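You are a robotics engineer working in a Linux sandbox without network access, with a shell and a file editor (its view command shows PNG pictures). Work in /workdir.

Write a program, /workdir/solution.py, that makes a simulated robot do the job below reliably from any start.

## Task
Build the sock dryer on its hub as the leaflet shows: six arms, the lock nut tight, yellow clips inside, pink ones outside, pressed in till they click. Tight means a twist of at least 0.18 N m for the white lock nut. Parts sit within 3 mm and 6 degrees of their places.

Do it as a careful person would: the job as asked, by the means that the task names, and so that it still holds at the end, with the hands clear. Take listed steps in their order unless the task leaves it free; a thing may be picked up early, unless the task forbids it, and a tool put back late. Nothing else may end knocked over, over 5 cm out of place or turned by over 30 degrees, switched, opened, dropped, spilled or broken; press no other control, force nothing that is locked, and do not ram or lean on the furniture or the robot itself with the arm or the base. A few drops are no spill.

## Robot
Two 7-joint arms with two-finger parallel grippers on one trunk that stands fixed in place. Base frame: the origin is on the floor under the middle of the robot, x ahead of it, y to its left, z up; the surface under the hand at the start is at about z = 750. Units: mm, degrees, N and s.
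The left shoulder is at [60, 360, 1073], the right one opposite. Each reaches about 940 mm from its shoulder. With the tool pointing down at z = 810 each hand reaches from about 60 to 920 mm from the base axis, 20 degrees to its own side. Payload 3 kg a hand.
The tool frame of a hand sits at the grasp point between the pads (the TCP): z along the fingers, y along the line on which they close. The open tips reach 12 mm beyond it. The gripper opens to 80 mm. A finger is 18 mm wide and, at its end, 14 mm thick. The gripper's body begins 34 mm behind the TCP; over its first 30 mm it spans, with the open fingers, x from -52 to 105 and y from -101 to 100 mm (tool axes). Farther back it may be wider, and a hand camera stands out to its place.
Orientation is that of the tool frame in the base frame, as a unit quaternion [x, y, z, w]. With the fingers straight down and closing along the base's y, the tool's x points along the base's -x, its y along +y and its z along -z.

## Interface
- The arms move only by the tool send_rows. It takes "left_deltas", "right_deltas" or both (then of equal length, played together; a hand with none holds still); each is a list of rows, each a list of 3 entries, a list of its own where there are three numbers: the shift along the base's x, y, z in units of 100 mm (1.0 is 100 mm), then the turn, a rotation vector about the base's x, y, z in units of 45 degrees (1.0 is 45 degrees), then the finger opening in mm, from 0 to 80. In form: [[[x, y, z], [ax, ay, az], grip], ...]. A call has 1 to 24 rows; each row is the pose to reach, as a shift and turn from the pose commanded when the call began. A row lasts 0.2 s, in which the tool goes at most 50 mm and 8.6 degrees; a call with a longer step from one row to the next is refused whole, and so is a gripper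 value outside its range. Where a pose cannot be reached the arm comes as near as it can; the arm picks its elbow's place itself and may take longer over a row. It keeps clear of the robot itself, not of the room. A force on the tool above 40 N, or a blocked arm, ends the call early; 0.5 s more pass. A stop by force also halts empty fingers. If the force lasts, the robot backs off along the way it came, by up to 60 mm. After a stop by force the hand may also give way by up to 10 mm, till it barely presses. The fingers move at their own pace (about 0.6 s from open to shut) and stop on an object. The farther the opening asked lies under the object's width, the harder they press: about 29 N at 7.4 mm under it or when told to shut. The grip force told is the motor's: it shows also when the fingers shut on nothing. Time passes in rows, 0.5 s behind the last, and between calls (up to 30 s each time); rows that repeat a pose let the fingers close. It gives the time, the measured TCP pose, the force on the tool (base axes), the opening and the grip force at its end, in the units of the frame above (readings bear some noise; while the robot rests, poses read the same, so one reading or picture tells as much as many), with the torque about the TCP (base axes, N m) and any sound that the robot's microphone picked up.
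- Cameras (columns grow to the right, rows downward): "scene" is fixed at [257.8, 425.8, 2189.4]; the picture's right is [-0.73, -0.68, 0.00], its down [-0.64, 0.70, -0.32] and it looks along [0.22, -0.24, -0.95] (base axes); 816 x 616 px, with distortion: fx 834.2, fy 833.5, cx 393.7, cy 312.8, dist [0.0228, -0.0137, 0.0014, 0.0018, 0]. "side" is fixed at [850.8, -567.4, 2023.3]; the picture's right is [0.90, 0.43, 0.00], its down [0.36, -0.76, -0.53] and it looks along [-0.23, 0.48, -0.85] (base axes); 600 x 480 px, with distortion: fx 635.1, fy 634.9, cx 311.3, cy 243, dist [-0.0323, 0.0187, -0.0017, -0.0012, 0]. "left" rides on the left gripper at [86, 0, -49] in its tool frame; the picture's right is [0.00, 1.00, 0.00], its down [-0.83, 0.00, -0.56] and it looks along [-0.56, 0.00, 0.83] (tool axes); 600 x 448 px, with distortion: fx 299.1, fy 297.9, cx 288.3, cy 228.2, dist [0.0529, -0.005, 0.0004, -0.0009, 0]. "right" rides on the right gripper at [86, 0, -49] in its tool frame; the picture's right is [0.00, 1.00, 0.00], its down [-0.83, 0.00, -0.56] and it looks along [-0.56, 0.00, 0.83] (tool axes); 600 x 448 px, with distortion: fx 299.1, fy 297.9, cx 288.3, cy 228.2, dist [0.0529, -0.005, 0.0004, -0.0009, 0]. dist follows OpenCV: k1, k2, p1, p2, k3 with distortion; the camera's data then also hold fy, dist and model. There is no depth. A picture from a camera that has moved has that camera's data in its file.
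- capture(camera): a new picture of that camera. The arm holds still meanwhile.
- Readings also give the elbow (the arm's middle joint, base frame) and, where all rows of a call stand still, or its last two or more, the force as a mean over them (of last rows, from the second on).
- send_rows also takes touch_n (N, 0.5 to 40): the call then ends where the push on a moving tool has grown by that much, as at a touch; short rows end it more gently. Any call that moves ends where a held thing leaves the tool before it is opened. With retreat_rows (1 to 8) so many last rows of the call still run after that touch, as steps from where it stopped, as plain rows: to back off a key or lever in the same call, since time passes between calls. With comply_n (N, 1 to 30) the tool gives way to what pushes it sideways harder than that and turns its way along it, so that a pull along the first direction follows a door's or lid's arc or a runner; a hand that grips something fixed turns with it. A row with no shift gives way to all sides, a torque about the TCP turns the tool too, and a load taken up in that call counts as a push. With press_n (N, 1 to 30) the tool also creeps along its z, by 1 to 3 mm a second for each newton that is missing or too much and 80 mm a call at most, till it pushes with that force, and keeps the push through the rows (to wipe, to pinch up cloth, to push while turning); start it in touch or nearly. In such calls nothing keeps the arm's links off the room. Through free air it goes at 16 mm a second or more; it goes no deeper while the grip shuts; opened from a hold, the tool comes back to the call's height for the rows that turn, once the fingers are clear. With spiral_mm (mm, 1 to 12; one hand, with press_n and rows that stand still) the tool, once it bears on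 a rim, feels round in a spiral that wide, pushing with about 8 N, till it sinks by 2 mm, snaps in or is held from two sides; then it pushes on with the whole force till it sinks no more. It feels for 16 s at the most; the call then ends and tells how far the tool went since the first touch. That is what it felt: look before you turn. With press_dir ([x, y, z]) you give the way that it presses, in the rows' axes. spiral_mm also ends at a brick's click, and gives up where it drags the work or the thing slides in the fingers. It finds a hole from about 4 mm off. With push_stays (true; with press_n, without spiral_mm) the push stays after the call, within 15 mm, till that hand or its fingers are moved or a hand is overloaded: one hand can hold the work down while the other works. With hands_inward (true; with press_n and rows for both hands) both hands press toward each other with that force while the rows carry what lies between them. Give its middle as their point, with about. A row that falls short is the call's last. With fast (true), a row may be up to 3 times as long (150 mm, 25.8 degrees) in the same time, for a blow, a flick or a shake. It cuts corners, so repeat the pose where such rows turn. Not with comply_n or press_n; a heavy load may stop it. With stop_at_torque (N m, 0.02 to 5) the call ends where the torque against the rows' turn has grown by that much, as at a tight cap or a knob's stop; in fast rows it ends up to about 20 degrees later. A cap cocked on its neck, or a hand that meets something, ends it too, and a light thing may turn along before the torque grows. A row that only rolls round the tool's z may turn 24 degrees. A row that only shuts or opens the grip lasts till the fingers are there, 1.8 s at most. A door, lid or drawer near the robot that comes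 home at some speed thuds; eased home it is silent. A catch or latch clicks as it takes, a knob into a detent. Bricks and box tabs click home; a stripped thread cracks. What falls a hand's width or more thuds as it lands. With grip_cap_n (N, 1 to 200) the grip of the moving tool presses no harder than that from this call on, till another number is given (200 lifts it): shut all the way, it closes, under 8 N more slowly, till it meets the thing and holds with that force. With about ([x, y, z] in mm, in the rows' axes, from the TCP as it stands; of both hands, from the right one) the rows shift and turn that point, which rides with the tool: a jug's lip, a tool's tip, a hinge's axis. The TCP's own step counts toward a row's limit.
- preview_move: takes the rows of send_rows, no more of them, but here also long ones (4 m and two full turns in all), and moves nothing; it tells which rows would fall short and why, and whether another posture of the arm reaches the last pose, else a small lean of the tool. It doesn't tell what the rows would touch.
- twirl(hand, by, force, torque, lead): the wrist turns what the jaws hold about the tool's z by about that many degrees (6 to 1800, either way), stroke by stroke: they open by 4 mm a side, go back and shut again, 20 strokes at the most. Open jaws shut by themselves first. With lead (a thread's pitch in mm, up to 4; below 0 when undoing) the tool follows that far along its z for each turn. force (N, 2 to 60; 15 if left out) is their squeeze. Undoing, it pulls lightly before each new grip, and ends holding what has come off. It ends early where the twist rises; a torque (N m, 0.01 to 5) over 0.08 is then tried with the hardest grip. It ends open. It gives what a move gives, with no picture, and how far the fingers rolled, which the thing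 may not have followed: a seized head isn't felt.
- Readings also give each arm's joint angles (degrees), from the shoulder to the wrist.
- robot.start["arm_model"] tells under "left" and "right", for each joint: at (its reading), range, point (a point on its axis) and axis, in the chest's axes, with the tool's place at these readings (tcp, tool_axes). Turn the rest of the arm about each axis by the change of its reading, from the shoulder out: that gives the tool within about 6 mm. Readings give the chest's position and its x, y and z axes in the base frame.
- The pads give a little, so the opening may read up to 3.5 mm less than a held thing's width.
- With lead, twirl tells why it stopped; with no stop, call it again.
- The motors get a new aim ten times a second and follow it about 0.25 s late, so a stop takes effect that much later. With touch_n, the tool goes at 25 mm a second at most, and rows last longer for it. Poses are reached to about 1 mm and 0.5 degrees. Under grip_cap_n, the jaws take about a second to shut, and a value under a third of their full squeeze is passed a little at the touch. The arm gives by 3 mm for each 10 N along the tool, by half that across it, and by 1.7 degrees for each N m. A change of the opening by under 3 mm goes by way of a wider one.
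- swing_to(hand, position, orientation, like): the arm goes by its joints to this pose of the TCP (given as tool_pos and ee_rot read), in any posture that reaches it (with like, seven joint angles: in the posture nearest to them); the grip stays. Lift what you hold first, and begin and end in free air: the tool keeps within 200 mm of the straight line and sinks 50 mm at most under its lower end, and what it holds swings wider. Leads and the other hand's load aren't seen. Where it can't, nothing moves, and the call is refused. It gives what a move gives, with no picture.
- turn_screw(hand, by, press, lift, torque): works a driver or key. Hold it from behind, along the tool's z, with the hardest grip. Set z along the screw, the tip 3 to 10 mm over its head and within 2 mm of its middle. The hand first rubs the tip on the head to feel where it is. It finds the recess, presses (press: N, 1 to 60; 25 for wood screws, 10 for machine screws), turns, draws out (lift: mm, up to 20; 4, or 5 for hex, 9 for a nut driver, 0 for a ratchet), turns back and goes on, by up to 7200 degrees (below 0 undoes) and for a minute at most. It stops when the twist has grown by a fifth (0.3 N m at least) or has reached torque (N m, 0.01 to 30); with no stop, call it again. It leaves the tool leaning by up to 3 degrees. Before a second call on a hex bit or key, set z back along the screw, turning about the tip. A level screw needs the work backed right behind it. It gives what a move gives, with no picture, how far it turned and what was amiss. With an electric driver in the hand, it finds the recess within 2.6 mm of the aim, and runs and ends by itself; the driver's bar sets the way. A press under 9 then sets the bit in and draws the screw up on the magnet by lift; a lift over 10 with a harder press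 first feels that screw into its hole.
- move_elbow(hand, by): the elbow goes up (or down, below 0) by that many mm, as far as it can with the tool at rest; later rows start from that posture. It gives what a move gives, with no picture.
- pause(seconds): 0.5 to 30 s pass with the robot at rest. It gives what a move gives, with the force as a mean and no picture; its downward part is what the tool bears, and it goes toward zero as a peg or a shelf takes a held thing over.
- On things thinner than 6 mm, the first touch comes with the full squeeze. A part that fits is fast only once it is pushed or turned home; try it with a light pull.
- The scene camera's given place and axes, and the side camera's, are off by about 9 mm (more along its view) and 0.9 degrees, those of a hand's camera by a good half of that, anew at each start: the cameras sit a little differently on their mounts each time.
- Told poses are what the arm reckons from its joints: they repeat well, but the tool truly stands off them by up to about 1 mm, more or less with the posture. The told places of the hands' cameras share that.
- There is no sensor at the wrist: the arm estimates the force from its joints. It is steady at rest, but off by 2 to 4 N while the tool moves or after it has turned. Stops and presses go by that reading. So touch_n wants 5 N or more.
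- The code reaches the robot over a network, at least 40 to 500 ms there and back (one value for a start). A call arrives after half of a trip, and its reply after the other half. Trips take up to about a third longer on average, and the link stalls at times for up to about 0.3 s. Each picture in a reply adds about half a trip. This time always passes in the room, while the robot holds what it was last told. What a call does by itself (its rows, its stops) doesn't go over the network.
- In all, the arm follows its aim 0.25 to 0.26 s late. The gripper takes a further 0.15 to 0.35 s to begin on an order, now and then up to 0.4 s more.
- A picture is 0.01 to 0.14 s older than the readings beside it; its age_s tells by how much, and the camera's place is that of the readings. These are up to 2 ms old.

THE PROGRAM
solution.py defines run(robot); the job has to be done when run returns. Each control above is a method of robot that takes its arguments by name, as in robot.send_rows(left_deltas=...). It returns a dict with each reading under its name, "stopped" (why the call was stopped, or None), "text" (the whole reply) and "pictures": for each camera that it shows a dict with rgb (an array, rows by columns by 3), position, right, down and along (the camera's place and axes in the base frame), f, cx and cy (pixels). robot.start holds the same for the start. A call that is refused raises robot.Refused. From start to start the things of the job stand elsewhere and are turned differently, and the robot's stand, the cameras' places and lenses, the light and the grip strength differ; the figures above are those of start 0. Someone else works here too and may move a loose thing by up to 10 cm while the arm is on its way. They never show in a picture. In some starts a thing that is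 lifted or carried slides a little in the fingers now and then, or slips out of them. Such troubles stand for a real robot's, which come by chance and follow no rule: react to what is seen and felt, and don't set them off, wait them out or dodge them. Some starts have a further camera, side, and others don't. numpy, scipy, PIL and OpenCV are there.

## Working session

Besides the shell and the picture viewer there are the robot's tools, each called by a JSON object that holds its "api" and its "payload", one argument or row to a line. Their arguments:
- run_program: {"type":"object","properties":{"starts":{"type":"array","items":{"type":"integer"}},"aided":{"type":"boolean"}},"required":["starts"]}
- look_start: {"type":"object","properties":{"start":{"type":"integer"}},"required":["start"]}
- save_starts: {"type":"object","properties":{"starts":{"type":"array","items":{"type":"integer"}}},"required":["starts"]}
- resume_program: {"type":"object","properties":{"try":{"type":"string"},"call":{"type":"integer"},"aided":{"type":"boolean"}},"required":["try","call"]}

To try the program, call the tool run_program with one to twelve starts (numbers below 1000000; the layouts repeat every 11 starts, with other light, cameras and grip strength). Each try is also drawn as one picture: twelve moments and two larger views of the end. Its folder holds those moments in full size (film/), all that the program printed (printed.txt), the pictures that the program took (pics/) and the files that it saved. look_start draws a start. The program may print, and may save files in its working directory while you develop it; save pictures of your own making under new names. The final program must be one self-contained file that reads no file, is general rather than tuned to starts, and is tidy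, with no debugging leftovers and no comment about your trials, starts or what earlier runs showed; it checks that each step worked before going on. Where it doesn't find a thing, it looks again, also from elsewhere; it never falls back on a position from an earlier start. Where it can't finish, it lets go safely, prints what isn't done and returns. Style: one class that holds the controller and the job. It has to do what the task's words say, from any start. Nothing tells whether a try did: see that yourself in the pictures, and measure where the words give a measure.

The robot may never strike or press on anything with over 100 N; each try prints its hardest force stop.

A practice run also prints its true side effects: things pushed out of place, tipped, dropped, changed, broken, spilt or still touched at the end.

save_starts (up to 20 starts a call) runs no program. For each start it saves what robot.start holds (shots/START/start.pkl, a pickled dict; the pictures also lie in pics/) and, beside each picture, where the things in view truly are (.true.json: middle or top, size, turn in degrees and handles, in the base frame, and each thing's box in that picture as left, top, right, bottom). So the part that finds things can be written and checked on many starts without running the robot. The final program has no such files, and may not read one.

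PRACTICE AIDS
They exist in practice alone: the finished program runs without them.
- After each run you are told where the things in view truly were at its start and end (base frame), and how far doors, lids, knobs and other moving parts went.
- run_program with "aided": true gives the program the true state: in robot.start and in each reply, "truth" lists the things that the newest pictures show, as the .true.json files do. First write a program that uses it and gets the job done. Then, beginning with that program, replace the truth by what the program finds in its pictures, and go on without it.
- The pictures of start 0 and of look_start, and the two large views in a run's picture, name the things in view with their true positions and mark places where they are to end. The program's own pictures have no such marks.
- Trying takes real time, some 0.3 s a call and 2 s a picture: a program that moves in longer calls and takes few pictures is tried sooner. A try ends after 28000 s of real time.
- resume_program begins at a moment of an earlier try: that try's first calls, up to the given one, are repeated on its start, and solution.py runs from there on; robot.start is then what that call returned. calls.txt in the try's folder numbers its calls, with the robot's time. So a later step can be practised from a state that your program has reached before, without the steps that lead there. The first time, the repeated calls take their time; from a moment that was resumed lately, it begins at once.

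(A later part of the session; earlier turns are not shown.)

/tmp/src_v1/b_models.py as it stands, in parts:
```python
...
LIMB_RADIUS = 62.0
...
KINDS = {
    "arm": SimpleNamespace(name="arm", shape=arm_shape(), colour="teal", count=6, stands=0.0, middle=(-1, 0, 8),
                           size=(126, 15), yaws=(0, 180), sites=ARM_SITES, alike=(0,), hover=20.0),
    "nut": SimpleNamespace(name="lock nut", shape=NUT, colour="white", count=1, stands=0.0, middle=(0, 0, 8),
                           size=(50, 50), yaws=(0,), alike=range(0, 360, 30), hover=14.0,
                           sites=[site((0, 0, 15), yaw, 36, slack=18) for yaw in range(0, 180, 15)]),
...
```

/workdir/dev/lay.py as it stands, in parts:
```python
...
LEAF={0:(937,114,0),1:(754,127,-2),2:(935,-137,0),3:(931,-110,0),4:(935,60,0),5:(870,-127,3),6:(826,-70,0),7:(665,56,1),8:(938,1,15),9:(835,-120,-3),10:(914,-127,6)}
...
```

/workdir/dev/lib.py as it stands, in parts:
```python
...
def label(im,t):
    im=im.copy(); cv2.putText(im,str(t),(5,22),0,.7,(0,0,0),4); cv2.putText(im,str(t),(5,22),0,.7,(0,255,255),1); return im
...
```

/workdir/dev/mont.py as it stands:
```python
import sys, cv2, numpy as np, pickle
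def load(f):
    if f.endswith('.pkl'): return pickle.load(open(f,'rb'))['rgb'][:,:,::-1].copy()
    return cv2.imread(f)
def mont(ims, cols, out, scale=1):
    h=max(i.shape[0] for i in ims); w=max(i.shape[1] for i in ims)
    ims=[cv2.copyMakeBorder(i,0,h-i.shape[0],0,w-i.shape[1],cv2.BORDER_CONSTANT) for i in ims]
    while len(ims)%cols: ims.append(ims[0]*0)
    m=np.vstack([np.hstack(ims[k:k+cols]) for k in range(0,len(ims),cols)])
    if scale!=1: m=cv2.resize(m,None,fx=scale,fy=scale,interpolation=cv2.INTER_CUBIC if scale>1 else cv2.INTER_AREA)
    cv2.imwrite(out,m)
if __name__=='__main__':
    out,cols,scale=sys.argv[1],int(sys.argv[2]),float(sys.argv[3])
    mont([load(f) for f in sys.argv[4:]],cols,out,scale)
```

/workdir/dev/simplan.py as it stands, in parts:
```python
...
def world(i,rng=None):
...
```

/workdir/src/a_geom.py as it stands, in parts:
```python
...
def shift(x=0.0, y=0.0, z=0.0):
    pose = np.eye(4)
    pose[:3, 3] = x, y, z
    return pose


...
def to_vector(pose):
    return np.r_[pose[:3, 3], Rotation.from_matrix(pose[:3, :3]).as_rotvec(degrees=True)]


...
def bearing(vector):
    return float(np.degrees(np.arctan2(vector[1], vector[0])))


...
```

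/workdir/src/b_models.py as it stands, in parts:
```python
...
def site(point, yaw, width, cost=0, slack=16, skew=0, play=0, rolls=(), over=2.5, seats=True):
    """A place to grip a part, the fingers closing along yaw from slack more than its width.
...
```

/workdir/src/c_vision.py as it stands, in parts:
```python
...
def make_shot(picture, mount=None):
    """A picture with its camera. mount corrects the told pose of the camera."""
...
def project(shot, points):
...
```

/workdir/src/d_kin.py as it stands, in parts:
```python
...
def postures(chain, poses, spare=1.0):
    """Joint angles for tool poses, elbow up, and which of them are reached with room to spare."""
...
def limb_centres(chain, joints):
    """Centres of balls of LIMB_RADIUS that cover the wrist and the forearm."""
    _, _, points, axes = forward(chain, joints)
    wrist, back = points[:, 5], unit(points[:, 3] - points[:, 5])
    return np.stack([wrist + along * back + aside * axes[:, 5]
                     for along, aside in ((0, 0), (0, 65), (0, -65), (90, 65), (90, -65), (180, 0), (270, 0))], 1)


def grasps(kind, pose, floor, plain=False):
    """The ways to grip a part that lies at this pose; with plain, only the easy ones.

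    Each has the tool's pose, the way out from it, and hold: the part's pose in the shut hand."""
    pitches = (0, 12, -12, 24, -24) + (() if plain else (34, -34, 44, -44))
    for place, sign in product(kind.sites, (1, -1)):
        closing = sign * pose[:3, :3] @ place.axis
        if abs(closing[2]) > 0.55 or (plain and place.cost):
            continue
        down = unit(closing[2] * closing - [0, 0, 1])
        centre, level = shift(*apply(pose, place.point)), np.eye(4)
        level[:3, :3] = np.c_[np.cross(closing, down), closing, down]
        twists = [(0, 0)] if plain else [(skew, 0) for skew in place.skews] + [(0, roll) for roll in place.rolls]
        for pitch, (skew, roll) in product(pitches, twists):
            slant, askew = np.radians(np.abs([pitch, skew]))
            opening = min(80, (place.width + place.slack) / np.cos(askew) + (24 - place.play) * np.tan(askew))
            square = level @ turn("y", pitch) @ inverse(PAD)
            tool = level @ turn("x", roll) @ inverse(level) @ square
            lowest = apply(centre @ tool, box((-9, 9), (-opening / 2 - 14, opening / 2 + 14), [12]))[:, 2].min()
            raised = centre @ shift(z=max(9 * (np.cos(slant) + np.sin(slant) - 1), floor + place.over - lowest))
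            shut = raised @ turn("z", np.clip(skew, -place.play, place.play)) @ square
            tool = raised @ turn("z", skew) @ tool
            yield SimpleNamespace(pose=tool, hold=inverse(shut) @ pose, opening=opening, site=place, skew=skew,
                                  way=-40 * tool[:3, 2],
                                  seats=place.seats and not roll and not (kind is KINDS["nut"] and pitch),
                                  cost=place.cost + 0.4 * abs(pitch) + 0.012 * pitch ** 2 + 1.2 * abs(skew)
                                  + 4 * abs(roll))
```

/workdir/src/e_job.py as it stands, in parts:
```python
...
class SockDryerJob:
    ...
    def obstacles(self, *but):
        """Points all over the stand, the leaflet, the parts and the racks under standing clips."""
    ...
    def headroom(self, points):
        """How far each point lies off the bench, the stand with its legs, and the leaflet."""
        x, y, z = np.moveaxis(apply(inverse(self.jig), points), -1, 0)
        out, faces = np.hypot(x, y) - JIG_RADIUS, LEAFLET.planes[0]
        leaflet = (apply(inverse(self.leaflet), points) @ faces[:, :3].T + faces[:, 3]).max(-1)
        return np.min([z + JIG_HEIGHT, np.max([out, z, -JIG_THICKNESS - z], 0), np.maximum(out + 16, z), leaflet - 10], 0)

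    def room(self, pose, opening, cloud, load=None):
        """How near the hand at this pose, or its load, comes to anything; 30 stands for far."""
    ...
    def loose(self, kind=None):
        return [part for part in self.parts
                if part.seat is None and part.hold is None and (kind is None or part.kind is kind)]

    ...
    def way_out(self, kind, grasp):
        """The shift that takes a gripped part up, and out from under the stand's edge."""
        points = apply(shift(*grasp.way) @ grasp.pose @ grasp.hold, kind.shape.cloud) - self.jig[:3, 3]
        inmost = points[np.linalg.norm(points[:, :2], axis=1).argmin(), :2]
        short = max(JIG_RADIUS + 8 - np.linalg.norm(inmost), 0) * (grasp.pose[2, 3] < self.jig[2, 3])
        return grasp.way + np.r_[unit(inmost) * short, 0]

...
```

```bash
cd /workdir && for f in build wrap state ed lib simplan t10 x_state x_nut pics trk; do echo "#### $f"; cut -c1-400 dev/$f.py; done
```

```text
#### build
"""build.py [final | extra files...]: writes solution.py"""
import sys,glob
final='final' in sys.argv
text=''.join(open(f).read() for f in sorted(glob.glob('/workdir/src/*.py')))
if final:
    text=''.join(l for l in text.splitlines(True) if '#DEV' not in l)
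else:
    text+=open('/workdir/dev/wrap.py').read()+''.join(open(f).read() for f in sys.argv[1:])
open('/workdir/solution.py','w').write(text); compile(text,'s','exec'); print(len(text.splitlines()),'lines')
#### wrap


# ---- development only
import pickle as _pickle, time as _time, traceback as _tb
np.set_printoptions(suppress=True, linewidth=220, precision=2)
def _log(self, *a):
    print("[%d %.0fs]" % (getattr(self.robot, "count", 0), self.reading["time_s"]), *[round(float(x), 2) if isinstance(x, (float, np.floating)) else x for x in a])
SockDryerJob.log = _log
class Recorder:
    def __init__(self, robot):
        self._r, self.start, self.Refused, self.count = robot, robot.start, robot.Refused, 0
        self._f = open("record.pk", "wb"); self._put("start", {}, robot.start)
    def _put(self, name, kw, r):
        r = dict(r)
        r["pictures"] = {c: {**p, "rgb": cv2.imencode(".png", np.ascontiguousarray(p["rgb"]), [cv2.IMWRITE_PNG_COMPRESSION, 1])[1]} for c, p in (r.get("pictures") or {}).items()}
        _pickle.dump((name, kw, r), self._f); self._f.flush()
    def __getattr__(self, name):
        def call(**kw):
            self.count += 1
            try: r = getattr(self._r, name)(**kw)
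            except self.Refused as e:
                self._put(name, kw, {"refused": str(e)}); raise
            self._put(name, kw, r)
            skip = ("left_", "right_", "chest", "time_s", "stops so far", "left joints", "right joints")
            extra = [l for l in r["text"].split("\n") if not l.startswith(skip)]
            if name != "capture" and (extra or r["stopped"]): print("    [%d] %s:" % (self.count, name), r["stopped"], "|", " | ".join(extra)[:400])
            return r
        return call
_run = globals().get("run")
def run(robot):
    t = _time.time()
    try: _run(Recorder(robot))
    except Exception: print(_tb.format_exc())
    print("wall", round(_time.time() - t), "cpu", round(_time.process_time()))
#### state


import io as _io, pickle as _pickle, base64 as _b64, zlib as _zlib
def _shared():
    t = {"k" + n: k for n, k in KINDS.items()}
    t.update({"s%s%d" % (n, i): s for n, k in KINDS.items() for i, s in enumerate(k.sites)})
    return t
def _dump(job):
    ids = {id(v): k for k, v in _shared().items()}
    class P(_pickle.Pickler):
        def persistent_id(self, o): return ids.get(id(o))
    f = _io.BytesIO(); P(f).dump({k: v for k, v in vars(job).items() if k not in ("robot", "reading", "latest", "log")})
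    return _b64.b64encode(_zlib.compress(f.getvalue())).decode()
def _load(text, robot):
    class U(_pickle.Unpickler):
        def persistent_load(self, k): return _shared()[k]
    job = SockDryerJob.__new__(SockDryerJob); vars(job).update(U(_io.BytesIO(_zlib.decompress(_b64.b64decode(text)))).load())
    job.robot, job.reading, job.latest = robot, robot.start, None
    return job
#### ed
def sub(f,a,b):
    f='/workdir/src/'+{'a':'a_geom','b':'b_models','c':'c_vision','d':'d_kin','e':'e_job'}[f]+'.py' if len(f)==1 else f
    s=open(f).read(); assert s.count(a)==1,(f,a,s.count(a)); open(f,'w').write(s.replace(a,b))
def put(f,name,text):
    """Replaces the function or method of this name."""
    import ast
    f='/workdir/src/'+{'a':'a_geom','b':'b_models','c':'c_vision','d':'d_kin','e':'e_job'}[f]+'.py'
    s=open(f).read(); L=s.splitlines(True)
    n=[x for x in ast.walk(ast.parse(s)) if isinstance(x,ast.FunctionDef) and x.name==name]; assert len(n)==1,(name,len(n)); n=n[0]
    a=min([n.lineno]+[d.lineno for d in n.decorator_list])-1; b=n.end_lineno
    if not text.strip():
        while b<len(L) and not L[b].strip(): b+=1
        open(f,'w').write(''.join(L[:a]+L[b:]).rstrip('\n')+'\n')
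    else: open(f,'w').write(''.join(L[:a])+text.strip('\n')+'\n'+''.join(L[b:]))
#### lib
import os; os.environ['OPENBLAS_NUM_THREADS']='1'
import pickle,sys,glob,json,time; sys.path.insert(0,'/workdir/dev')
for f in sorted(glob.glob('/workdir/src/*.py')): exec(compile(open(f).read(),f,'exec'))
from mont import mont
np.set_printoptions(suppress=True,linewidth=200,precision=2)
def overlay(shot,items,k=3,crop=None,raw=None):
    im=cv2.resize((shot.rgb if raw is None else raw).astype(np.uint8)[:,:,::-1].copy(),None,fx=k,fy=k,interpolation=cv2.INTER_CUBIC); al=[]
    for shape,pose in items:
        i,o=visible_edges(shape,apply(inverse(pose),shot.pose[:3,3])); uv=(project(shot,apply(pose,shape.points[i]))+.5)*k-.5; al.append(uv)
        for p in uv: cv2.circle(im,(int(p[0]*8),int(p[1]*8)),6,(0,0,255),-1,cv2.LINE_AA,3)
    if crop:
        c=(al[0].min(0)+al[0].max(0))/2; x=int(np.clip(c[0]-crop[0]/2,0,im.shape[1]-crop[0])); y=int(np.clip(c[1]-crop[1]/2,0,im.shape[0]-crop[1])); im=im[y:y+crop[1],x:x+crop[0]]
    return im
def truth(i):
    seen={}
    for f in glob.glob(f'/workdir/shots/{i}/pics/*.true.json'):
        for t in json.load(open(f))['things']: seen[(t['name'],tuple(t['centre']))]=t
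    return list(seen.values())
def records(folder):
    out=[]
    with open(folder+'/record.pk','rb') as f:
        while True:
            try: out.append(pickle.load(f))
            except Exception: return out
def decode(r):
    return {**r,'pictures':{c:{**p,'rgb':cv2.imdecode(p['rgb'],1)} for c,p in r['pictures'].items()}}
class End(BaseException): pass
class Replay:
    class Refused(Exception): pass
    def __init__(self,folder,stop=10**9):
        self.rec=records(folder); self.start=decode(self.rec[0][2]); self.count=0; self.stop=stop
    def __getattr__(self,name):
        def call(**kw):
            self.count+=1
            if self.count>=min(len(self.rec),self.stop+1): raise End('end of record')
            n,k,r=self.rec[self.count]
            if n!=name: raise End(f'diverged at {self.count}: {name} vs {n}')
            if 'refused' in r: raise self.Refused(r['refused'])
            return decode(r)
        return call
def _log(self,*a): print("[%d]"%getattr(self.robot,'count',0),*[round(float(x),2) if isinstance(x,(float,np.floating)) else x for x in a])
SockDryerJob.log=_log
def label(im,t):
    im=im.copy(); cv2.putText(im,str(t),(5,22),0,.7,(0,0,0),4); cv2.putText(im,str(t),(5,22),0,.7,(0,255,255),1); return im
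def calib(folder):
    """The job after prepare(), cached."""
    f=folder+'/calib.pk'
    if not os.path.exists(f):
        job=SockDryerJob(Replay(folder)); job.log=lambda *a:None; job.prepare()
        pickle.dump(dict(jig=job.jig,leaflet=job.leaflet,hands=[{k:getattr(h,k) for k in ('casts','offset','bias','mount','camera','calibrated')} for h in job.hands]),open(f,'wb'))
    c=pickle.load(open(f,'rb')); job=SockDryerJob(Replay(folder)); job.jig,job.leaflet=c['jig'],c['leaflet']
    for h,d in zip(job.hands,c['hands']): vars(h).update(d)
    return job
def shot_at(job,i):
    R=job.robot.rec; assert R[i][0]=='capture',R[i][0]
    j=i
    while R[j][0]=='capture' or 'refused' in R[j][2] or 'time_s' not in R[j][2]: j-=1
    job.reading=R[j][2]; job.robot.count=i-1
    return job.snap(job.hands[R[i][1]['camera']=='right'])
#### simplan
"""Offline: planner + paths on the 11 layouts, with an ideal robot."""
exec(open('dev/lib.py').read()); exec(open('dev/lay.py').read().replace('HUB','HUBS').replace('NUT','NUTS'))
NUTS.update({0:(863,-96),7:(674,-229),8:(578,-225)})
class Ideal:
    class Refused(Exception): pass
    def __init__(self,i):
        self.start=pickle.load(open(f'shots/{i}/start.pkl','rb')); self.r=dict(self.start); self.rows=0; self.count=0; self.T={}; self.C={h:make_chain(self.start,h) for h in HANDS}
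        for h in HANDS:
            T=shift(*self.r[h+'_tool_pos']); T[:3,:3]=Rotation.from_quat(self.r[h+'_ee_rot']).as_matrix(); self.T[h]=T
    def send_rows(self,**kw):
        h='left' if 'left_deltas' in kw else 'right'; P=[]; last=np.zeros(6); self.count+=1
        for d,a,g in kw[h+'_deltas']:
            v=np.r_[np.array(d)*100,np.array(a)*45]; s=v-last; last=v
            if np.linalg.norm(s[:3])>50 or np.linalg.norm(s[3:])>8.6: print('   !! long step',s)
            T=from_vector(np.r_[0,0,0,v[3:]])@self.T[h]; T[:3,3]=self.T[h][:3,3]+v[:3]; P.append(T)
        J,ok=postures(self.C[h],P,0)
        if not ok.all(): print('   !! unreachable rows',np.flatnonzero(~ok),J[~ok][0].round())
        if abs(np.diff(np.vstack([self.r[h+'_joint angles'],J]),axis=0)).max()>40: print('   !! joint jump',abs(np.diff(np.vstack([self.r[h+'_joint angles'],J]),axis=0)).max(0).round())
        self.rows+=len(P); self.T[h]=P[-1]; self.top=max(p[2,3] for p in P)
        self.r={**self.r,h+'_tool_pos':P[-1][:3,3].tolist(),h+'_ee_rot':Rotation.from_matrix(P[-1][:3,:3]).as_quat().tolist(),h+'_opening':g or 30,h+'_joint angles':J[-1].tolist()}
        return self.r
def world(i,rng=None):
    job=SockDryerJob(Ideal(i)); job.jig=job.hub=shift(*HUBS[i],828)@turn('z',30); job.leaflet=shift(*LEAF[i][:2],750)@turn('z',LEAF[i][2])
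    add=lambda k,T: job.parts.append(SimpleNamespace(kind=KINDS[k],pose=T,seat=None,hold=None,seen_from=300))
    T=json.load(open(f'shots/{i}/pics/000_scene.true.json'))['things']; pk=[]
    for t in T:
        k='arm' if 'arm' in t['name'] else t['name'].split()[0]
        P=shift(*t['centre'][:2],750+KINDS[k].stands)@turn('z',t['yaw'])@shift(1 if k=='arm' else 0); add(k,P)
        if k=='pink': pk.append(P)
    for j in (1,2): add('pink',shift(*(pk[3]-pk[0])[:3,3])@pk[j])
    add('nut',shift(*NUTS[i],750))
    return job
def play(job,kinds=KINDS):
    out=[]
    for name in kinds:
        kind=KINDS[name]; n=0
        while job.open_seats(kind) and n<14:
            n+=1
            try: p=job.plan(kind)
            except RuntimeError as e: out.append(f'FAIL {e} {[q.pose[:2,3].round() for q in job.loose(kind)]}'); break
            h,part,g=p.pick.hand,p.pick.part,p.pick.grasp
            job.travel(h,shift(*g.way)@g.pose,g.opening)
            if kind.stands and part.pose[2,2]>.95: job.rack_holes.append(part.pose)
            h.load,part.hold,part.width,h.grip=part,g.hold,g.site.width,0
            job.move(h,shift(*p.pick.out)@g.pose); P=p.goal.pose@turn('z',p.yaw); job.travel(h,shift(z=kind.hover)@P@inverse(g.hold))
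            lean=round(angle_between(g.pose[:3,2],(0,0,-1)))
            out.append(f"{name[0]}{h.name[0].upper()}{'' if p.goal.final else '>REST'}{'' if g.site is kind.sites[0] or name=='nut' else '@%d'%(g.site.point[0] if name=='arm' else g.site.point[2])+('' if name=='arm' else '/%d'%bearing(g.site.axis))}{' p%d'%lean if lean else ''}{' s%d'%g.skew if g.skew else ''} {p.cost:.0f}")
            h.load,part.hold,part.pose=None,None,P; job.move(h,g.site.width+12,shift(z=16)@h.aim)
            if p.goal.final:
                part.seat=p.goal; p.goal.part=part
                if name=='nut': part.pose=job.jig@shift(z=ROOT_TOP)
    return out
if __name__=='__main__':
    for i in map(int,sys.argv[1:]):
        t=time.time(); job=world(i); out=play(job); print(i,'%.0fs'%(time.time()-t),'rows',job.robot.rows,' | '.join(out),flush=True)
#### t10
__name__='x'; exec(open('/workdir/dev/simplan.py').read())
def why(i,name,xy):
    job=world(i); part=min(job.loose(KINDS[name]),key=lambda p:np.linalg.norm(p.pose[:2,3]-xy))
    if name!='arm': job.parts=[p for p in job.parts if p.kind is not KINDS['arm']]
    else: job.parts=[p for p in job.parts if p is part or p.kind is not KINDS['arm']]
    print(i,name,to_vector(part.pose).round(),'r',np.linalg.norm((part.pose-job.jig)[:2,3]).round(),HUBS[i],LEAF[i])
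    G=list(grasps(part.kind,part.pose,750)); cloud=job.obstacles()
    rooms=np.array([min(job.room(shift(*s*g.way)@g.pose,g.opening,cloud) for s in (0,.33,.66,1)) for g in G])
    for h in job.hands:
        for spare in (1,0):
            J,ok=postures(h.chain,[g.pose for g in G],spare); c=limb_centres(h.chain,J); l=job.headroom(c).min(1)
            print('  ',h.name,spare,len(G),'reach',ok.sum(),'limbs',(ok&(l>LIMB_RADIUS)).sum(),'room',(rooms>2).sum(),'all',(ok&(l>LIMB_RADIUS)&(rooms>2)).sum())
    P=sorted(job.picks(part,False),key=lambda p:p.cost)
    print('  picks',[(p.hand.name[0],p.grasp.site.point[0],p.grasp.skew,round(angle_between(p.grasp.pose[:3,2],(0,0,-1))),round(p.cost)) for p in P[:8]])
    R=list(job.rests(part.kind,job.open_seats(part.kind))); print('  rests',len(R),'carries',len(job.carries(P[:30],R)),'direct',len({id(p.goal) for p in job.carries(job.picks(part,True),job.open_seats(part.kind))}))
why(2,'arm',(839,85)); why(7,'arm',(580,146)); why(5,'nut',(799,12))
#### x_state

_STATE = "eJzNW3s8VNv7Hoxrd9UpnS46lCSSKEWzdiSVEiJUymAYY5hpZiQ5hVyrKWIklSK6SCSplGn25BLRPalExClFLpWukt/ee2Y6n9MxYzr0+f72H3s37372Wu/zPmu9613bLgSfMNkYhx1bOdPY8mQSkeHBYeM4bDmKtxeH/Zufvy89UG+DO41B0vP1p7K8iQwGMZDDHryBQXKn+TFZDH93Fieew5bHkBy2op+HABLPscJFcMxl3DhRHDvONCsZK7wVPpJDVmTLe7AC6ST0IVlPY86OaMF9ObaMKcfa2npZD3JgJysci+O2wzzkdUUj0M5rARNDFeLl8PUAJzyux+o63YZCIKEdbhXiRPcpH78YqTxfAuF6PToEuPodYu7/jeMgbrAVqS
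#### x_nut

def _measure(job, hand, tag):
    s = job.snap(hand); A = KINDS['arm']; N = job.jig @ shift(z=15.4); arms = []; out = []
    for a in range(0, 360, 60):
        s.hidden = s.fingers | silhouette(s, NUT, N, 3)
        pin = job.jig @ turn('z', a) @ shift(29)
        p, sc = refit(s, A, [pin @ turn('z', d) @ shift(56) for d in (-2, 0, 2)], (.5, .5, .01, .01, .01, 3), pin, coarse=())
        arms.append(p); v = to_vector(inverse(pin) @ p @ shift(-56)); out.append('%.1f,%.1f(%.2f)' % (v[1], v[5], sc))
    for p in arms: s.hidden = s.hidden | silhouette(s, A.shape, p, 1)
    h, a = max((fit([s], HUB, job.jig @ turn('z', d), job.jig, (1, 1, .01, .01, .01, 3), fine=(3, 2, 2)) for d in (-1, 1)), key=lambda b: b[1])
    job.log(tag, 'hub', to_vector(inverse(job.jig) @ h)[[0, 1, 5]], a, out)
    return h, arms
def _run(robot):
    job = _load(_STATE, robot); hand = job.hands[1]; job.take_stock(hand); nutpose = hand.aim
    job.move(hand, 56, shift(z=36) @ hand.aim, pace=18)
    top = job.views(hand, apply(job.jig, (0, 0, 15)), 260, (20, 30))[0][2]
    job.travel(hand, top, 80); h, arms = _measure(job, hand, 'top')
    parts = [p for p in job.parts if p.kind is KINDS['arm']]
    for k in (0, 1, 2):
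        part = min(parts, key=lambda p: gap(p.pose, arms[k])[0]); part.pose = arms[k]
        pick = min([p for p in job.picks(part, True) if p.hand is hand and p.grasp.site is ARM_SITES[1] and not p.grasp.skew], key=lambda p: p.cost)
        g = pick.grasp
        job.travel(hand, shift(*g.way) @ g.pose, g.opening); job.snap(hand)
        job.move(hand, g.pose, g.pose, 0, pace=10); f0 = job.force(hand)
        pin = job.jig @ turn('z', 60 * k) @ shift(29)
        for d in (-1, -2, -3, -4, -4.5)[:3 + k]:
            job.move(hand, *[pin @ turn('z', d) @ inverse(pin) @ g.pose] * 3)
            job.log('  push', d, (job.force(hand) - f0) @ pin[:3, :3], job.reading['right_wrist_torque'], to_vector(inverse(pin) @ job.tool(hand) @ inverse(g.pose) @ pin))
        job.move(hand, 28, shift(z=36) @ hand.aim, pace=18); _measure(job, hand, 'near')
        job.travel(hand, top, 80); h, arms = _measure(job, hand, 'top')
    pose = nutpose.copy(); pose[:3, 3] = apply(job.jig, (0, 0, 15.4 + 18))
    job.travel(hand, shift(z=36) @ pose, 54); job.snap(hand); job.move(hand, pose, pose, pace=10)
    job.call('twirl', hand='right', by=60, lead=2.5, torque=0.26); job.take_stock(hand); _measure(job, hand, 'retight')
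    job.move(hand, pose, pose); job.log('open', job.reading['right_wrist_torque'])
    job.move(hand, 0); job.log('shut', job.reading['right_wrist_torque'], job.opening(hand))
    for d in (1, 2, 3, 4, 5, 6, 8, 10, 13, 16, 20, 25, 30, 40, 50):
        job.move(hand, *[pose @ turn('z', d)] * 3)
        job.log('turn', d, to_vector(inverse(pose) @ job.tool(hand))[5], job.reading['right_wrist_torque'], job.force(hand), job.opening(hand), job.heard)
        if d in (1, 10, 20, 30, 50): robot.capture(camera='right')
    job.move(hand, 56); job.log('open', job.reading['right_wrist_torque'])
    job.move(hand, shift(z=36) @ hand.aim, pace=18); job.travel(hand, top, 80); _measure(job, hand, 'top')
#### pics
exec(open('/workdir/dev/lib.py').read())
R=records(sys.argv[1]); a,b=int(sys.argv[2]),int(sys.argv[3]); cols=int(sys.argv[4]); sc=float(sys.argv[5])
ims=[label(cv2.resize(p['rgb'][:,:,::-1],(600,448)),f'{i} {c}') for i,(n,k,r) in enumerate(R) if a<=i<=b and n=='capture' for c,p in decode(r)['pictures'].items()]
mont(ims,cols,'v/a.png',sc)
#### trk
exec(open('dev/lib.py').read())
R=records(sys.argv[1]); hub=np.array(eval(sys.argv[2]))
last=None
for i,(n,k,r) in enumerate(R):
    if 'truth' in r and n=='capture':
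        A=sorted([(round(t['yaw']),int(t['centre'][0]-hub[0]),int(t['centre'][1]-hub[1])) for t in r['truth'] if 'arm' in t['name'] and 830<t['centre'][2]<840])
        if A and (last is None or not set(A)<=set(last)): print(i,R[i-1][0],A); last=A
```

```bash
cd /workdir && cat dev/t9.py; grep -n -i -E "twirl|nut" runs/008_start1/printed.txt | cut -c1-260 | head -30; cat dev/lay.py
```

```text
exec(open('/workdir/dev/lib.py').read())
def world_at(job,i,nut=True):
    job.parts=[]
    for t in job.robot.rec[i][2]['truth']:
        k='arm' if 'arm' in t['name'] else t['name'].split()[0]; c=t['centre']
        P=shift(c[0],c[1],c[2]-(8 if k=='arm' else 22.5))@turn('z',t['yaw'])@shift(1 if k=='arm' else 0)
        job.parts.append(SimpleNamespace(kind=KINDS[k],pose=P,seat=None,hold=None,seen_from=300,t=t))
    if nut: job.parts.append(SimpleNamespace(kind=KINDS['nut'],pose=job.jig@shift(z=15.4),seat=None,hold=None))
if __name__=='__main__':
  ims=[]
  for folder,idx in (('runs/008_start6',((518,518),(546,546),(555,555),(557,555),(559,555),(564,555))),('runs/008_start1',((227,227),(333,333)))):
    job=calib(folder)
    for i,ref in idx:
        s0=shot_at(job,ref); world_at(job,ref); p0=min(job.parts,key=lambda p:np.linalg.norm(apply(p.pose,(0,0,41))-s0.tool[:3,3]))
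        z=np.array([0,0,1.]); y=s0.tool[:3,1]; P=shift(*apply(s0.tool,(0,0,3))); P[:3,:3]=np.c_[np.cross(y,z),y,z]; P=from_vector(to_vector(P))@shift(z=-(apply(s0.tool,(0,0,3))[2]-p0.pose[2,3])); hold=inverse(s0.tool)@P
        s=shot_at(job,i); world_at(job,i); part=min(job.parts,key=lambda p:np.linalg.norm(apply(p.pose,(0,0,41))-s.tool[:3,3]))
        frame=s.tool@PAD; job.cover(s,CLIP,s.tool@hold,part); out=[]; best=None
        for d in (-24,-16,-8,0,8,16,24):
          for co in ((),(12,6,3)):
            p,sc=refit(s,part.kind,[frame@turn('y',d)@inverse(PAD)@hold],(2,.3,2,.3,4,.3),frame,coarse=co)
            v=to_vector(inverse(frame)@p@inverse(hold)@PAD); c=coverage(s,CLIP,p,part.kind.colour)
            out.append((round(sc,2),round(c[2],2),*v[[0,2,4]].round(1).tolist()))
            if best is None or sc>best[1]: best=p,sc
        print(i,part.t['tilt'],round(c[0],2),sorted(set(out),reverse=True)[:7])
        im=overlay(s,[(CLIP,best[0])],3,(400,620),raw=s.rgb*(1-.5*s.hidden[...,None])); ims.append(label(im,i))
  mont(ims,4,'v/a.png',1)
13:[16 32s]    found lock nut [ 670. -108.  750.   -0.   -0.    1.] score 0.78 d 342
67:[88 190s] PLAN lock nut right [ 670. -108.] -> [520.  50.] seat site (0, 0, 15) lean 0 skew 0 cost 29 29
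74:    [97] twirl: None | fingers rolled: 360.0 | strokes: 3
75:[97 230s]   twirl [519.8   49.9  875.67] 54.4 [-1.   3.6  3.2] [-0.57, -0.49, 0.02] [ 56.5  27.3 -15.4 112.7  11.5  41.2  78.9]
76:    [99] twirl: None | fingers rolled: 360.0 | strokes: 3
77:[99 260s]   twirl [520.1   48.9  874.57] 54.4 [1.2 3.1 2.9] [-0.58, -0.26, -0.05] [ 56.7  27.4 -15.8 112.9  12.1  40.8  78.8]
78:    [101] twirl: None | fingers rolled: 360.0 | strokes: 3
79:[101 292s]   twirl [521.    48.2  873.37] 54.4 [-0.1  2.3  4.5] [-0.53, -0.37, -0.1] [ 56.7  27.4 -15.9 113.2  12.5  40.2  78.2]
80:    [103] twirl: None | fingers rolled: 360.0 | strokes: 3
81:[103 322s]   twirl [520.1   49.   871.97] 54.4 [-0.4  2.3  4.7] [-0.43, -0.44, 0.04] [ 56.5  27.5 -15.5 113.3  12.   39.9  78.5]
82:    [105] twirl: None | fingers rolled: 360.0 | strokes: 3
83:[105 353s]   twirl [520.3   48.5  871.97] 54.4 [2.2 3.2 3.6] [-0.75, -0.23, -0.03] [ 55.6  27.6 -14.7 112.8  11.9  40.8  78.5]
84:    [107] twirl: None | fingers rolled: 360.0 | strokes: 3
85:[107 383s]   twirl [519.7   49.8  869.77] 54.0 [0.6 3.7 3.8] [-0.62, -0.39, -0.11] [ 55.8  27.7 -14.7 113.1  12.1  40.   78.5]
86:    [109] twirl: the twist at the wrist rose to the torque asked for | fingers rolled: 18.0 | strokes: 2 | stopped: the twist at the wrist rose to the torque asked for
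87:[109 397s]   twirl [519.9   50.   869.77] 54.0 [1.5 3.7 5.5] [-0.77, -0.29, 0.02] [ 58.3  28.2 -17.4 112.9  14.3  40.4  95.4]
89:Trouble: a lock nut does not sit in its place.
HUB={0:(671,99),1:(520,50),2:(670,-51),3:(670,-100),4:(671,51),5:(618,-103),6:(571,-53),7:(421,49),8:(721,-100),9:(619,-52),10:(672,-50)}
LEAF={0:(937,114,0),1:(754,127,-2),2:(935,-137,0),3:(931,-110,0),4:(935,60,0),5:(870,-127,3),6:(826,-70,0),7:(665,56,1),8:(938,1,15),9:(835,-120,-3),10:(914,-127,6)}
NUT={0:(859,-90),1:(682,-121),2:(857,-328),3:(810,-293),4:(883,-251),5:(799,12),6:(749,-168),7:(645,-217),8:(560,-227),9:(453,-454),10:(662,-240)}
```

```bash
cd /workdir && grep -n -A11 -m2 "PLAN yellow" runs/008_start1/printed.txt | cut -c1-260; grep -n -A9 -m1 "PLAN arm" runs/008_start1/printed.txt | cut -c1-260; grep -n -A7 -m1 "PLAN lock" runs/008_start1/printed.txt | cut -c1-260; timeout 300 python3 dev/t10.py
```

```text
156:[221 580s] PLAN yellow clip right [ 417. -129.] -> [448.  93.] seat site (0, 0, 44) lean 12 skew 0 cost 34 35
157-[223 584s]   hover [ 0.1  -0.08  0.02  0.09 -0.   -0.44] d 146.37 known True
158-[224 588s]   grip 11.8 26.3 [-0.4 -0.2  0.3] [ 0.79  0.09 -0.2  -0.08  0.06 -0.4 ]
159-[227 592s]   load [-0.69 -0.06  0.43  0.11 -0.05  0.03] score 0.92
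160-[227 592s]   goal [-0.14  0.22 -0.19] score 0.15
161-    [228] send_rows: stopped in row 9 (right hand): the force on the tool changed by as much as was asked; the commanded pose now lies on the row's line, as far along as the tool got | stopped in row 9 (right hand): the force on the tool changed by as much
162-[228 595s]   insert [ 0.04 -0.95  9.2 ] F [-4.3 -1.3 -6.1] 
163-    [229] send_rows: stopped in row 2 (right hand): it sank and bears again, or is held from two sides; the commanded pose is now the measured one | the right tool went since the first touch: [-2.9, -2.0, -8.9] | heard: snap | stopped in row 2 (right hand)
164-[229 600s]   insert [-2.76 -2.85  0.4 ] F [-5.3 -0.4 -6.1] snap
165-[231 602s]   confirm [-0.41 -0.62 -0.11] score 0.18
166-Trouble: a yellow clip does not sit in its place.
167-[231 602s] look [448.  93. 828.] [0, 1, 1, 0]
--
232:[327 762s] PLAN yellow clip left [ 374. -143.] -> [595.  92.] seat site (0, 0, 38) lean 12 skew 0 cost 19 19
233-[329 768s]   hover [-0.02  0.14 -0.   -0.01 -0.    0.05] d 136.67 known True
234-[330 772s]   grip 11.8 25.9 [-1.8  0.1  0.5] [0.21 0.4  0.14 0.22 0.06 0.2 ]
235-[333 776s]   load [-1.01 -0.03  0.25  0.    0.38  0.  ] score 0.88
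236-[333 776s]   goal [0.14 0.9  0.9 ] score 0.3
237-    [334] send_rows: stopped in row 8 (left hand): the force on the tool changed by as much as was asked; the commanded pose now lies on the row's line, as far along as the tool got | stopped in row 8 (left hand): the force on the tool changed by as much a
238-[334 778s]   insert [ 0.17 -0.49  8.86] F [-0.2  2.4  1.4] 
239-    [335] send_rows: stopped in row 2 (left hand): it sank and bears again, or is held from two sides; the commanded pose is now the measured one | the left tool went since the first touch: [-3.8, 3.7, -8.9] | heard: snap | stopped in row 2 (left hand): it
240-[335 788s]   insert [-3.33  2.91 -0.04] F [0.3 1.8 1.3] snap
241-[337 790s]   confirm [-1.32 -1.99 -0.38] score 0.14
242-Trouble: a yellow clip does not sit in its place.
243-[337 790s] look [595.  92. 828.] [0, 1, 2, 0]
23:[30 62s] PLAN arm left [656. 272.] -> [520. -35.] seat site (-22, 0, 11.7) lean 12 skew 0 cost 7 8
24-[32 69s]   hover [ 0.01  0.06  0.   -0.01 -0.    0.04] d 140.17 known True
25-[33 72s]   grip 13.3 26.7 [ 0.  -0.2  1. ] [-0.2  -0.65 -0.15  0.18 -0.24  0.26]
26-[36 78s]   load [-0.03 -0.08 -0.02 -0.06 -0.13  0.19] score 0.73
27-[36 78s]   goal [-0.08 -0.21  0.14] score 0.79
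28-[37 82s]   insert [ 0.5  -0.46 -0.18] F [-3.2  3.8  4. ] 
29-[39 84s]   confirm [ 0.07  0.21 -0.31] score 0.79
30-[39 84s] PLAN arm right [368. 257.] -> [446.   7.] seat site (26, 0, 11.7) lean 0 skew 0 cost 30 30
31-[42 94s]   hover [-0.09 -0.16 -0.   -0.    0.    0.17] d 151.35 known True
32-[43 98s]   grip 13.3 26.1 [ 0.   1.3 -0.2] [-0.05  0.03  0.23  0.13 -0.09 -0.12]
67:[88 190s] PLAN lock nut right [ 670. -108.] -> [520.  50.] seat site (0, 0, 15) lean 0 skew 0 cost 29 29
68-[91 198s]   hover [-0.17  0.11  0.   -0.   -0.    0.  ] d 132.92 known True
69-[92 202s]   grip 35.1 26.3 [-1.7  1.5  1.4] [-0.22  0.29 -0.77  0.14 -0.39 -0.11]
70-[95 206s]   load [-0.52  0.03  1.16  0.04  0.75 -0.01] score 0.74
71-[95 206s]   goal [ 0.37  0.29 -0.01] score 0.76
72-    [96] send_rows: stopped in row 11 (right hand): the force on the tool changed by as much as was asked; the commanded pose now lies on the row's line, as far along as the tool got | stopped in row 11 (right hand): the force on the tool changed by as much
73-[96 209s]   insert [-0.19  0.83 -1.29] F [1.8 1.2 3.2] 
74-    [97] twirl: None | fingers rolled: 360.0 | strokes: 3
2 arm [839.  85. 750.   0.   0. -25.] r 217.0 (670, -51) (935, -137, 0)
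   left 1 666 reach 161 limbs 130 room 40 all 0
   left 0 666 reach 217 limbs 174 room 40 all 0
   right 1 666 reach 5 limbs 0 room 40 all 0
   right 0 666 reach 19 limbs 0 room 40 all 0
  picks []
  rests 12 carries 0 direct 0
7 arm [580. 146. 750.   0.   0. -85.] r 186.0 (421, 49) (665, 56, 1)
   left 1 666 reach 459 limbs 459 room 7 all 7
   left 0 666 reach 521 limbs 519 room 7 all 7
   right 1 666 reach 355 limbs 339 room 7 all 2
   right 0 666 reach 428 limbs 404 room 7 all 3
  picks []
  rests 12 carries 0 direct 0
5 nut [799.  12. 750.   0.   0.   0.] r 214.0 (618, -103) (870, -127, 3)
   left 1 648 reach 150 limbs 122 room 15 all 0
   left 0 648 reach 216 limbs 186 room 15 all 0
   right 1 648 reach 117 limbs 65 room 15 all 0
   right 0 648 reach 178 limbs 114 room 15 all 0
  picks []
  rests 6 carries 0 direct 0
```

```bash
cd /workdir && cat > dev/t11.py <<'EOF'
__name__='x'; exec(open('/workdir/dev/simplan.py').read())
src=open('src/d_kin.py').read(); g=src[src.index('def grasps'):]
g=g.replace("pitches = (0, 12, -12, 24, -24) + (() if plain else (34, -34, 44, -44))","pitches = (0,12,-12,24,-24) if plain else range(-44,45,4)").replace("for skew in place.skews]","for skew in range(place.skews[0],place.skews[-1]+1,5)]").replace("skew=skew,","skew=skew,pitch=pitch,roll=roll,")
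exec(g)
def why(i,name,xy):
    job=world(i); part=min(job.loose(KINDS[name]),key=lambda p:np.linalg.norm(p.pose[:2,3]-xy))
    job.parts=[p for p in job.parts if p is part or p.kind is not KINDS['arm']]
    print(i,name,to_vector(part.pose).round(),'r',np.linalg.norm((part.pose-job.jig)[:2,3]).round(),HUBS[i],LEAF[i])
    t=time.time(); G=list(grasps(part.kind,part.pose,750)); cloud=job.obstacles(); t1=time.time()
    def rm(g):
        r=30
        for s in (0,.33,.66,1):
            r=min(r,job.room(shift(*s*g.way)@g.pose,g.opening,cloud))
            if r<0: break
        return r
    rooms=np.array([rm(g) for g in G]); t2=time.time()
    n=len(G); G=[g for g,r in zip(G,rooms) if r>0.6]; rooms=rooms[rooms>.6]
    print(n,len(G),round(t1-t,1),round(t2-t1,1))
    for h in job.hands:
        for spare in (1,0.3,0):
            J,ok=postures(h.chain,[g.pose for g in G],spare); c=limb_centres(h.chain,J); l=job.headroom(c).min(1)
            good=ok&(l>LIMB_RADIUS)
            print('  ',h.name,spare,'reach',ok.sum(),'limbs',good.sum(),[(G[k].site.point[0] if name=='arm' else round(bearing(G[k].site.axis)),G[k].skew,G[k].pitch,G[k].roll,round(rooms[k],1).item()) for k in sorted(np.flatnonzero(good),key=lambda k:-rooms[k])[:5]])
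            if spare==0.3:
              for k in sorted(np.flatnonzero(good),key=lambda k:-rooms[k])[:3]:
                g=G[k]; out=job.way_out(part.kind,g); load=SimpleNamespace(kind=part.kind,hold=g.hold); o=job.obstacles(part)
                print('      col',[round(job.room(shift(*(g.way+(0,0,u)))@g.pose,g.opening,cloud),1) for u in (18,36,54)],'out',out.round(),g.way.round(),[round(job.room(shift(*s)@g.pose,g.site.width,o,load),1) for s in ((0,0,6),out)])
why(2,'arm',(839,85)); why(7,'arm',(580,146)); why(5,'nut',(799,12))
EOF
timeout 500 python3 dev/t11.py 2>&1 | sed 's/np.float64//g'
```

```text
2 arm [839.  85. 750.   0.   0. -25.] r 217.0 (670, -51) (935, -137, 0)
4646 335 0.3 3.2
   left 1 reach 4 limbs 4 [(-50, -60, 36, 0, 2.0), (-50, -60, 40, 0, 1.9), (-50, -60, 44, 0, 1.9), (-50, -55, 44, 0, 1.2)]
   left 0.3 reach 5 limbs 5 [(-50, -60, 36, 0, 2.0), (-50, -60, 40, 0, 1.9), (-50, -60, 44, 0, 1.9), (0, -60, 44, 0, 1.5), (-50, -55, 44, 0, 1.2)]
      col [20.1, 20.2, (29.6)] out [18. 36. 32.] [-2. 23. 32.] [(-10.4), (18.1)]
      col [21.9, 21.9, (29.7)] out [17. 37. 31.] [-2. 26. 31.] [(-10.4), (19.9)]
      col [23.9, 23.6, 30.0] out [15. 39. 29.] [-2. 28. 29.] [(-10.4), (20.5)]
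   left 0 reach 5 limbs 5 [(-50, -60, 36, 0, 2.0), (-50, -60, 40, 0, 1.9), (-50, -60, 44, 0, 1.9), (0, -60, 44, 0, 1.5), (-50, -55, 44, 0, 1.2)]
   right 1 reach 0 limbs 0 []
   right 0.3 reach 0 limbs 0 []
   right 0 reach 0 limbs 0 []
7 arm [580. 146. 750.   0.   0. -85.] r 186.0 (421, 49) (665, 56, 1)
4646 47 0.3 3.1
   left 1 reach 47 limbs 47 [(-50, -50, -8, 0, 10.0), (-50, -50, -4, 0, 8.0), (-50, -55, -4, 0, 7.6), (-50, -55, 20, 0, 6.9), (-50, -45, -4, 0, 6.9)]
   left 0.3 reach 47 limbs 47 [(-50, -50, -8, 0, 10.0), (-50, -50, -4, 0, 8.0), (-50, -55, -4, 0, 7.6), (-50, -55, 20, 0, 6.9), (-50, -45, -4, 0, 6.9)]
      col [30.0, 30.0, 30.0] out [47. 44. 40.] [ 4.  4. 40.] [(-40.1), (-11.7)]
      col [30.0, 30.0, 30.0] out [47. 44. 40.] [ 2.  2. 40.] [(-40.1), (-9.5)]
      col [30.0, 30.0, 30.0] out [44. 46. 40.] [ 2.  2. 40.] [(-40.5), (-2.0)]
   left 0 reach 47 limbs 47 [(-50, -50, -8, 0, 10.0), (-50, -50, -4, 0, 8.0), (-50, -55, -4, 0, 7.6), (-50, -55, 20, 0, 6.9), (-50, -45, -4, 0, 6.9)]
   right 1 reach 11 limbs 11 [(-50, -50, -4, 0, 8.0), (-50, -55, -4, 0, 7.6), (-50, -45, -4, 0, 6.9), (-50, -60, -4, 0, 5.1), (0, -55, 16, 0, 4.6)]
   right 0.3 reach 22 limbs 22 [(-50, -50, -8, 0, 10.0), (-50, -50, -4, 0, 8.0), (-50, -55, -4, 0, 7.6), (-50, -45, -4, 0, 6.9), (-50, -45, -8, 0, 6.6)]
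      col [30.0, 30.0, 30.0] out [47. 44. 40.] [ 4.  4. 40.] [(-40.1), (-11.7)]
      col [30.0, 30.0, 30.0] out [47. 44. 40.] [ 2.  2. 40.] [(-40.1), (-9.5)]
      col [30.0, 30.0, 30.0] out [44. 46. 40.] [ 2.  2. 40.] [(-40.5), (-2.0)]
   right 0 reach 22 limbs 22 [(-50, -50, -8, 0, 10.0), (-50, -50, -4, 0, 8.0), (-50, -55, -4, 0, 7.6), (-50, -45, -4, 0, 6.9), (-50, -45, -8, 0, 6.6)]
5 nut [799.  12. 750.   0.   0.   0.] r 214.0 (618, -103) (870, -127, 3)
1656 47 0.2 1.5
   left 1 reach 0 limbs 0 []
   left 0.3 reach 3 limbs 3 [(135, 0, 0, -8, 1.8), (120, 0, 4, -8, 1.2), (135, 0, -4, -8, 0.9)]
      col [30.0, 30.0, 30.0] out [-4.  4. 40.] [-4.  4. 40.] [(0.5), (23.0)]
      col [30.0, 30.0, 30.0] out [-5.  3. 40.] [-5.  3. 40.] [(0.7), (21.7)]
      col [30.0, 30.0, 30.0] out [-2.  6. 40.] [-2.  6. 40.] [(0.5), (21.7)]
   left 0 reach 3 limbs 3 [(135, 0, 0, -8, 1.8), (120, 0, 4, -8, 1.2), (135, 0, -4, -8, 0.9)]
   right 1 reach 0 limbs 0 []
   right 0.3 reach 0 limbs 0 []
   right 0 reach 0 limbs 0 []
```

```bash
cd /workdir && cat > /tmp/v.py <<'EOF'
exec(open('/workdir/dev/lib.py').read())
ims=[]
for i,xy in ((2,(839,85)),(7,(580,146)),(5,(799,12))):
    s=pickle.load(open(f'shots/{i}/start.pkl','rb')); p=s['pictures']['scene']; sh=make_shot(p); c=project(sh,[*xy,760]).astype(int)
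    ims.append(label(cv2.resize(p['rgb'][c[1]-100:c[1]+100,c[0]-100:c[0]+100,::-1],(500,500),interpolation=cv2.INTER_CUBIC),i))
mont(ims,3,'v/a.png',1)
EOF
python3 /tmp/v.py
```

```text
(no output)
```

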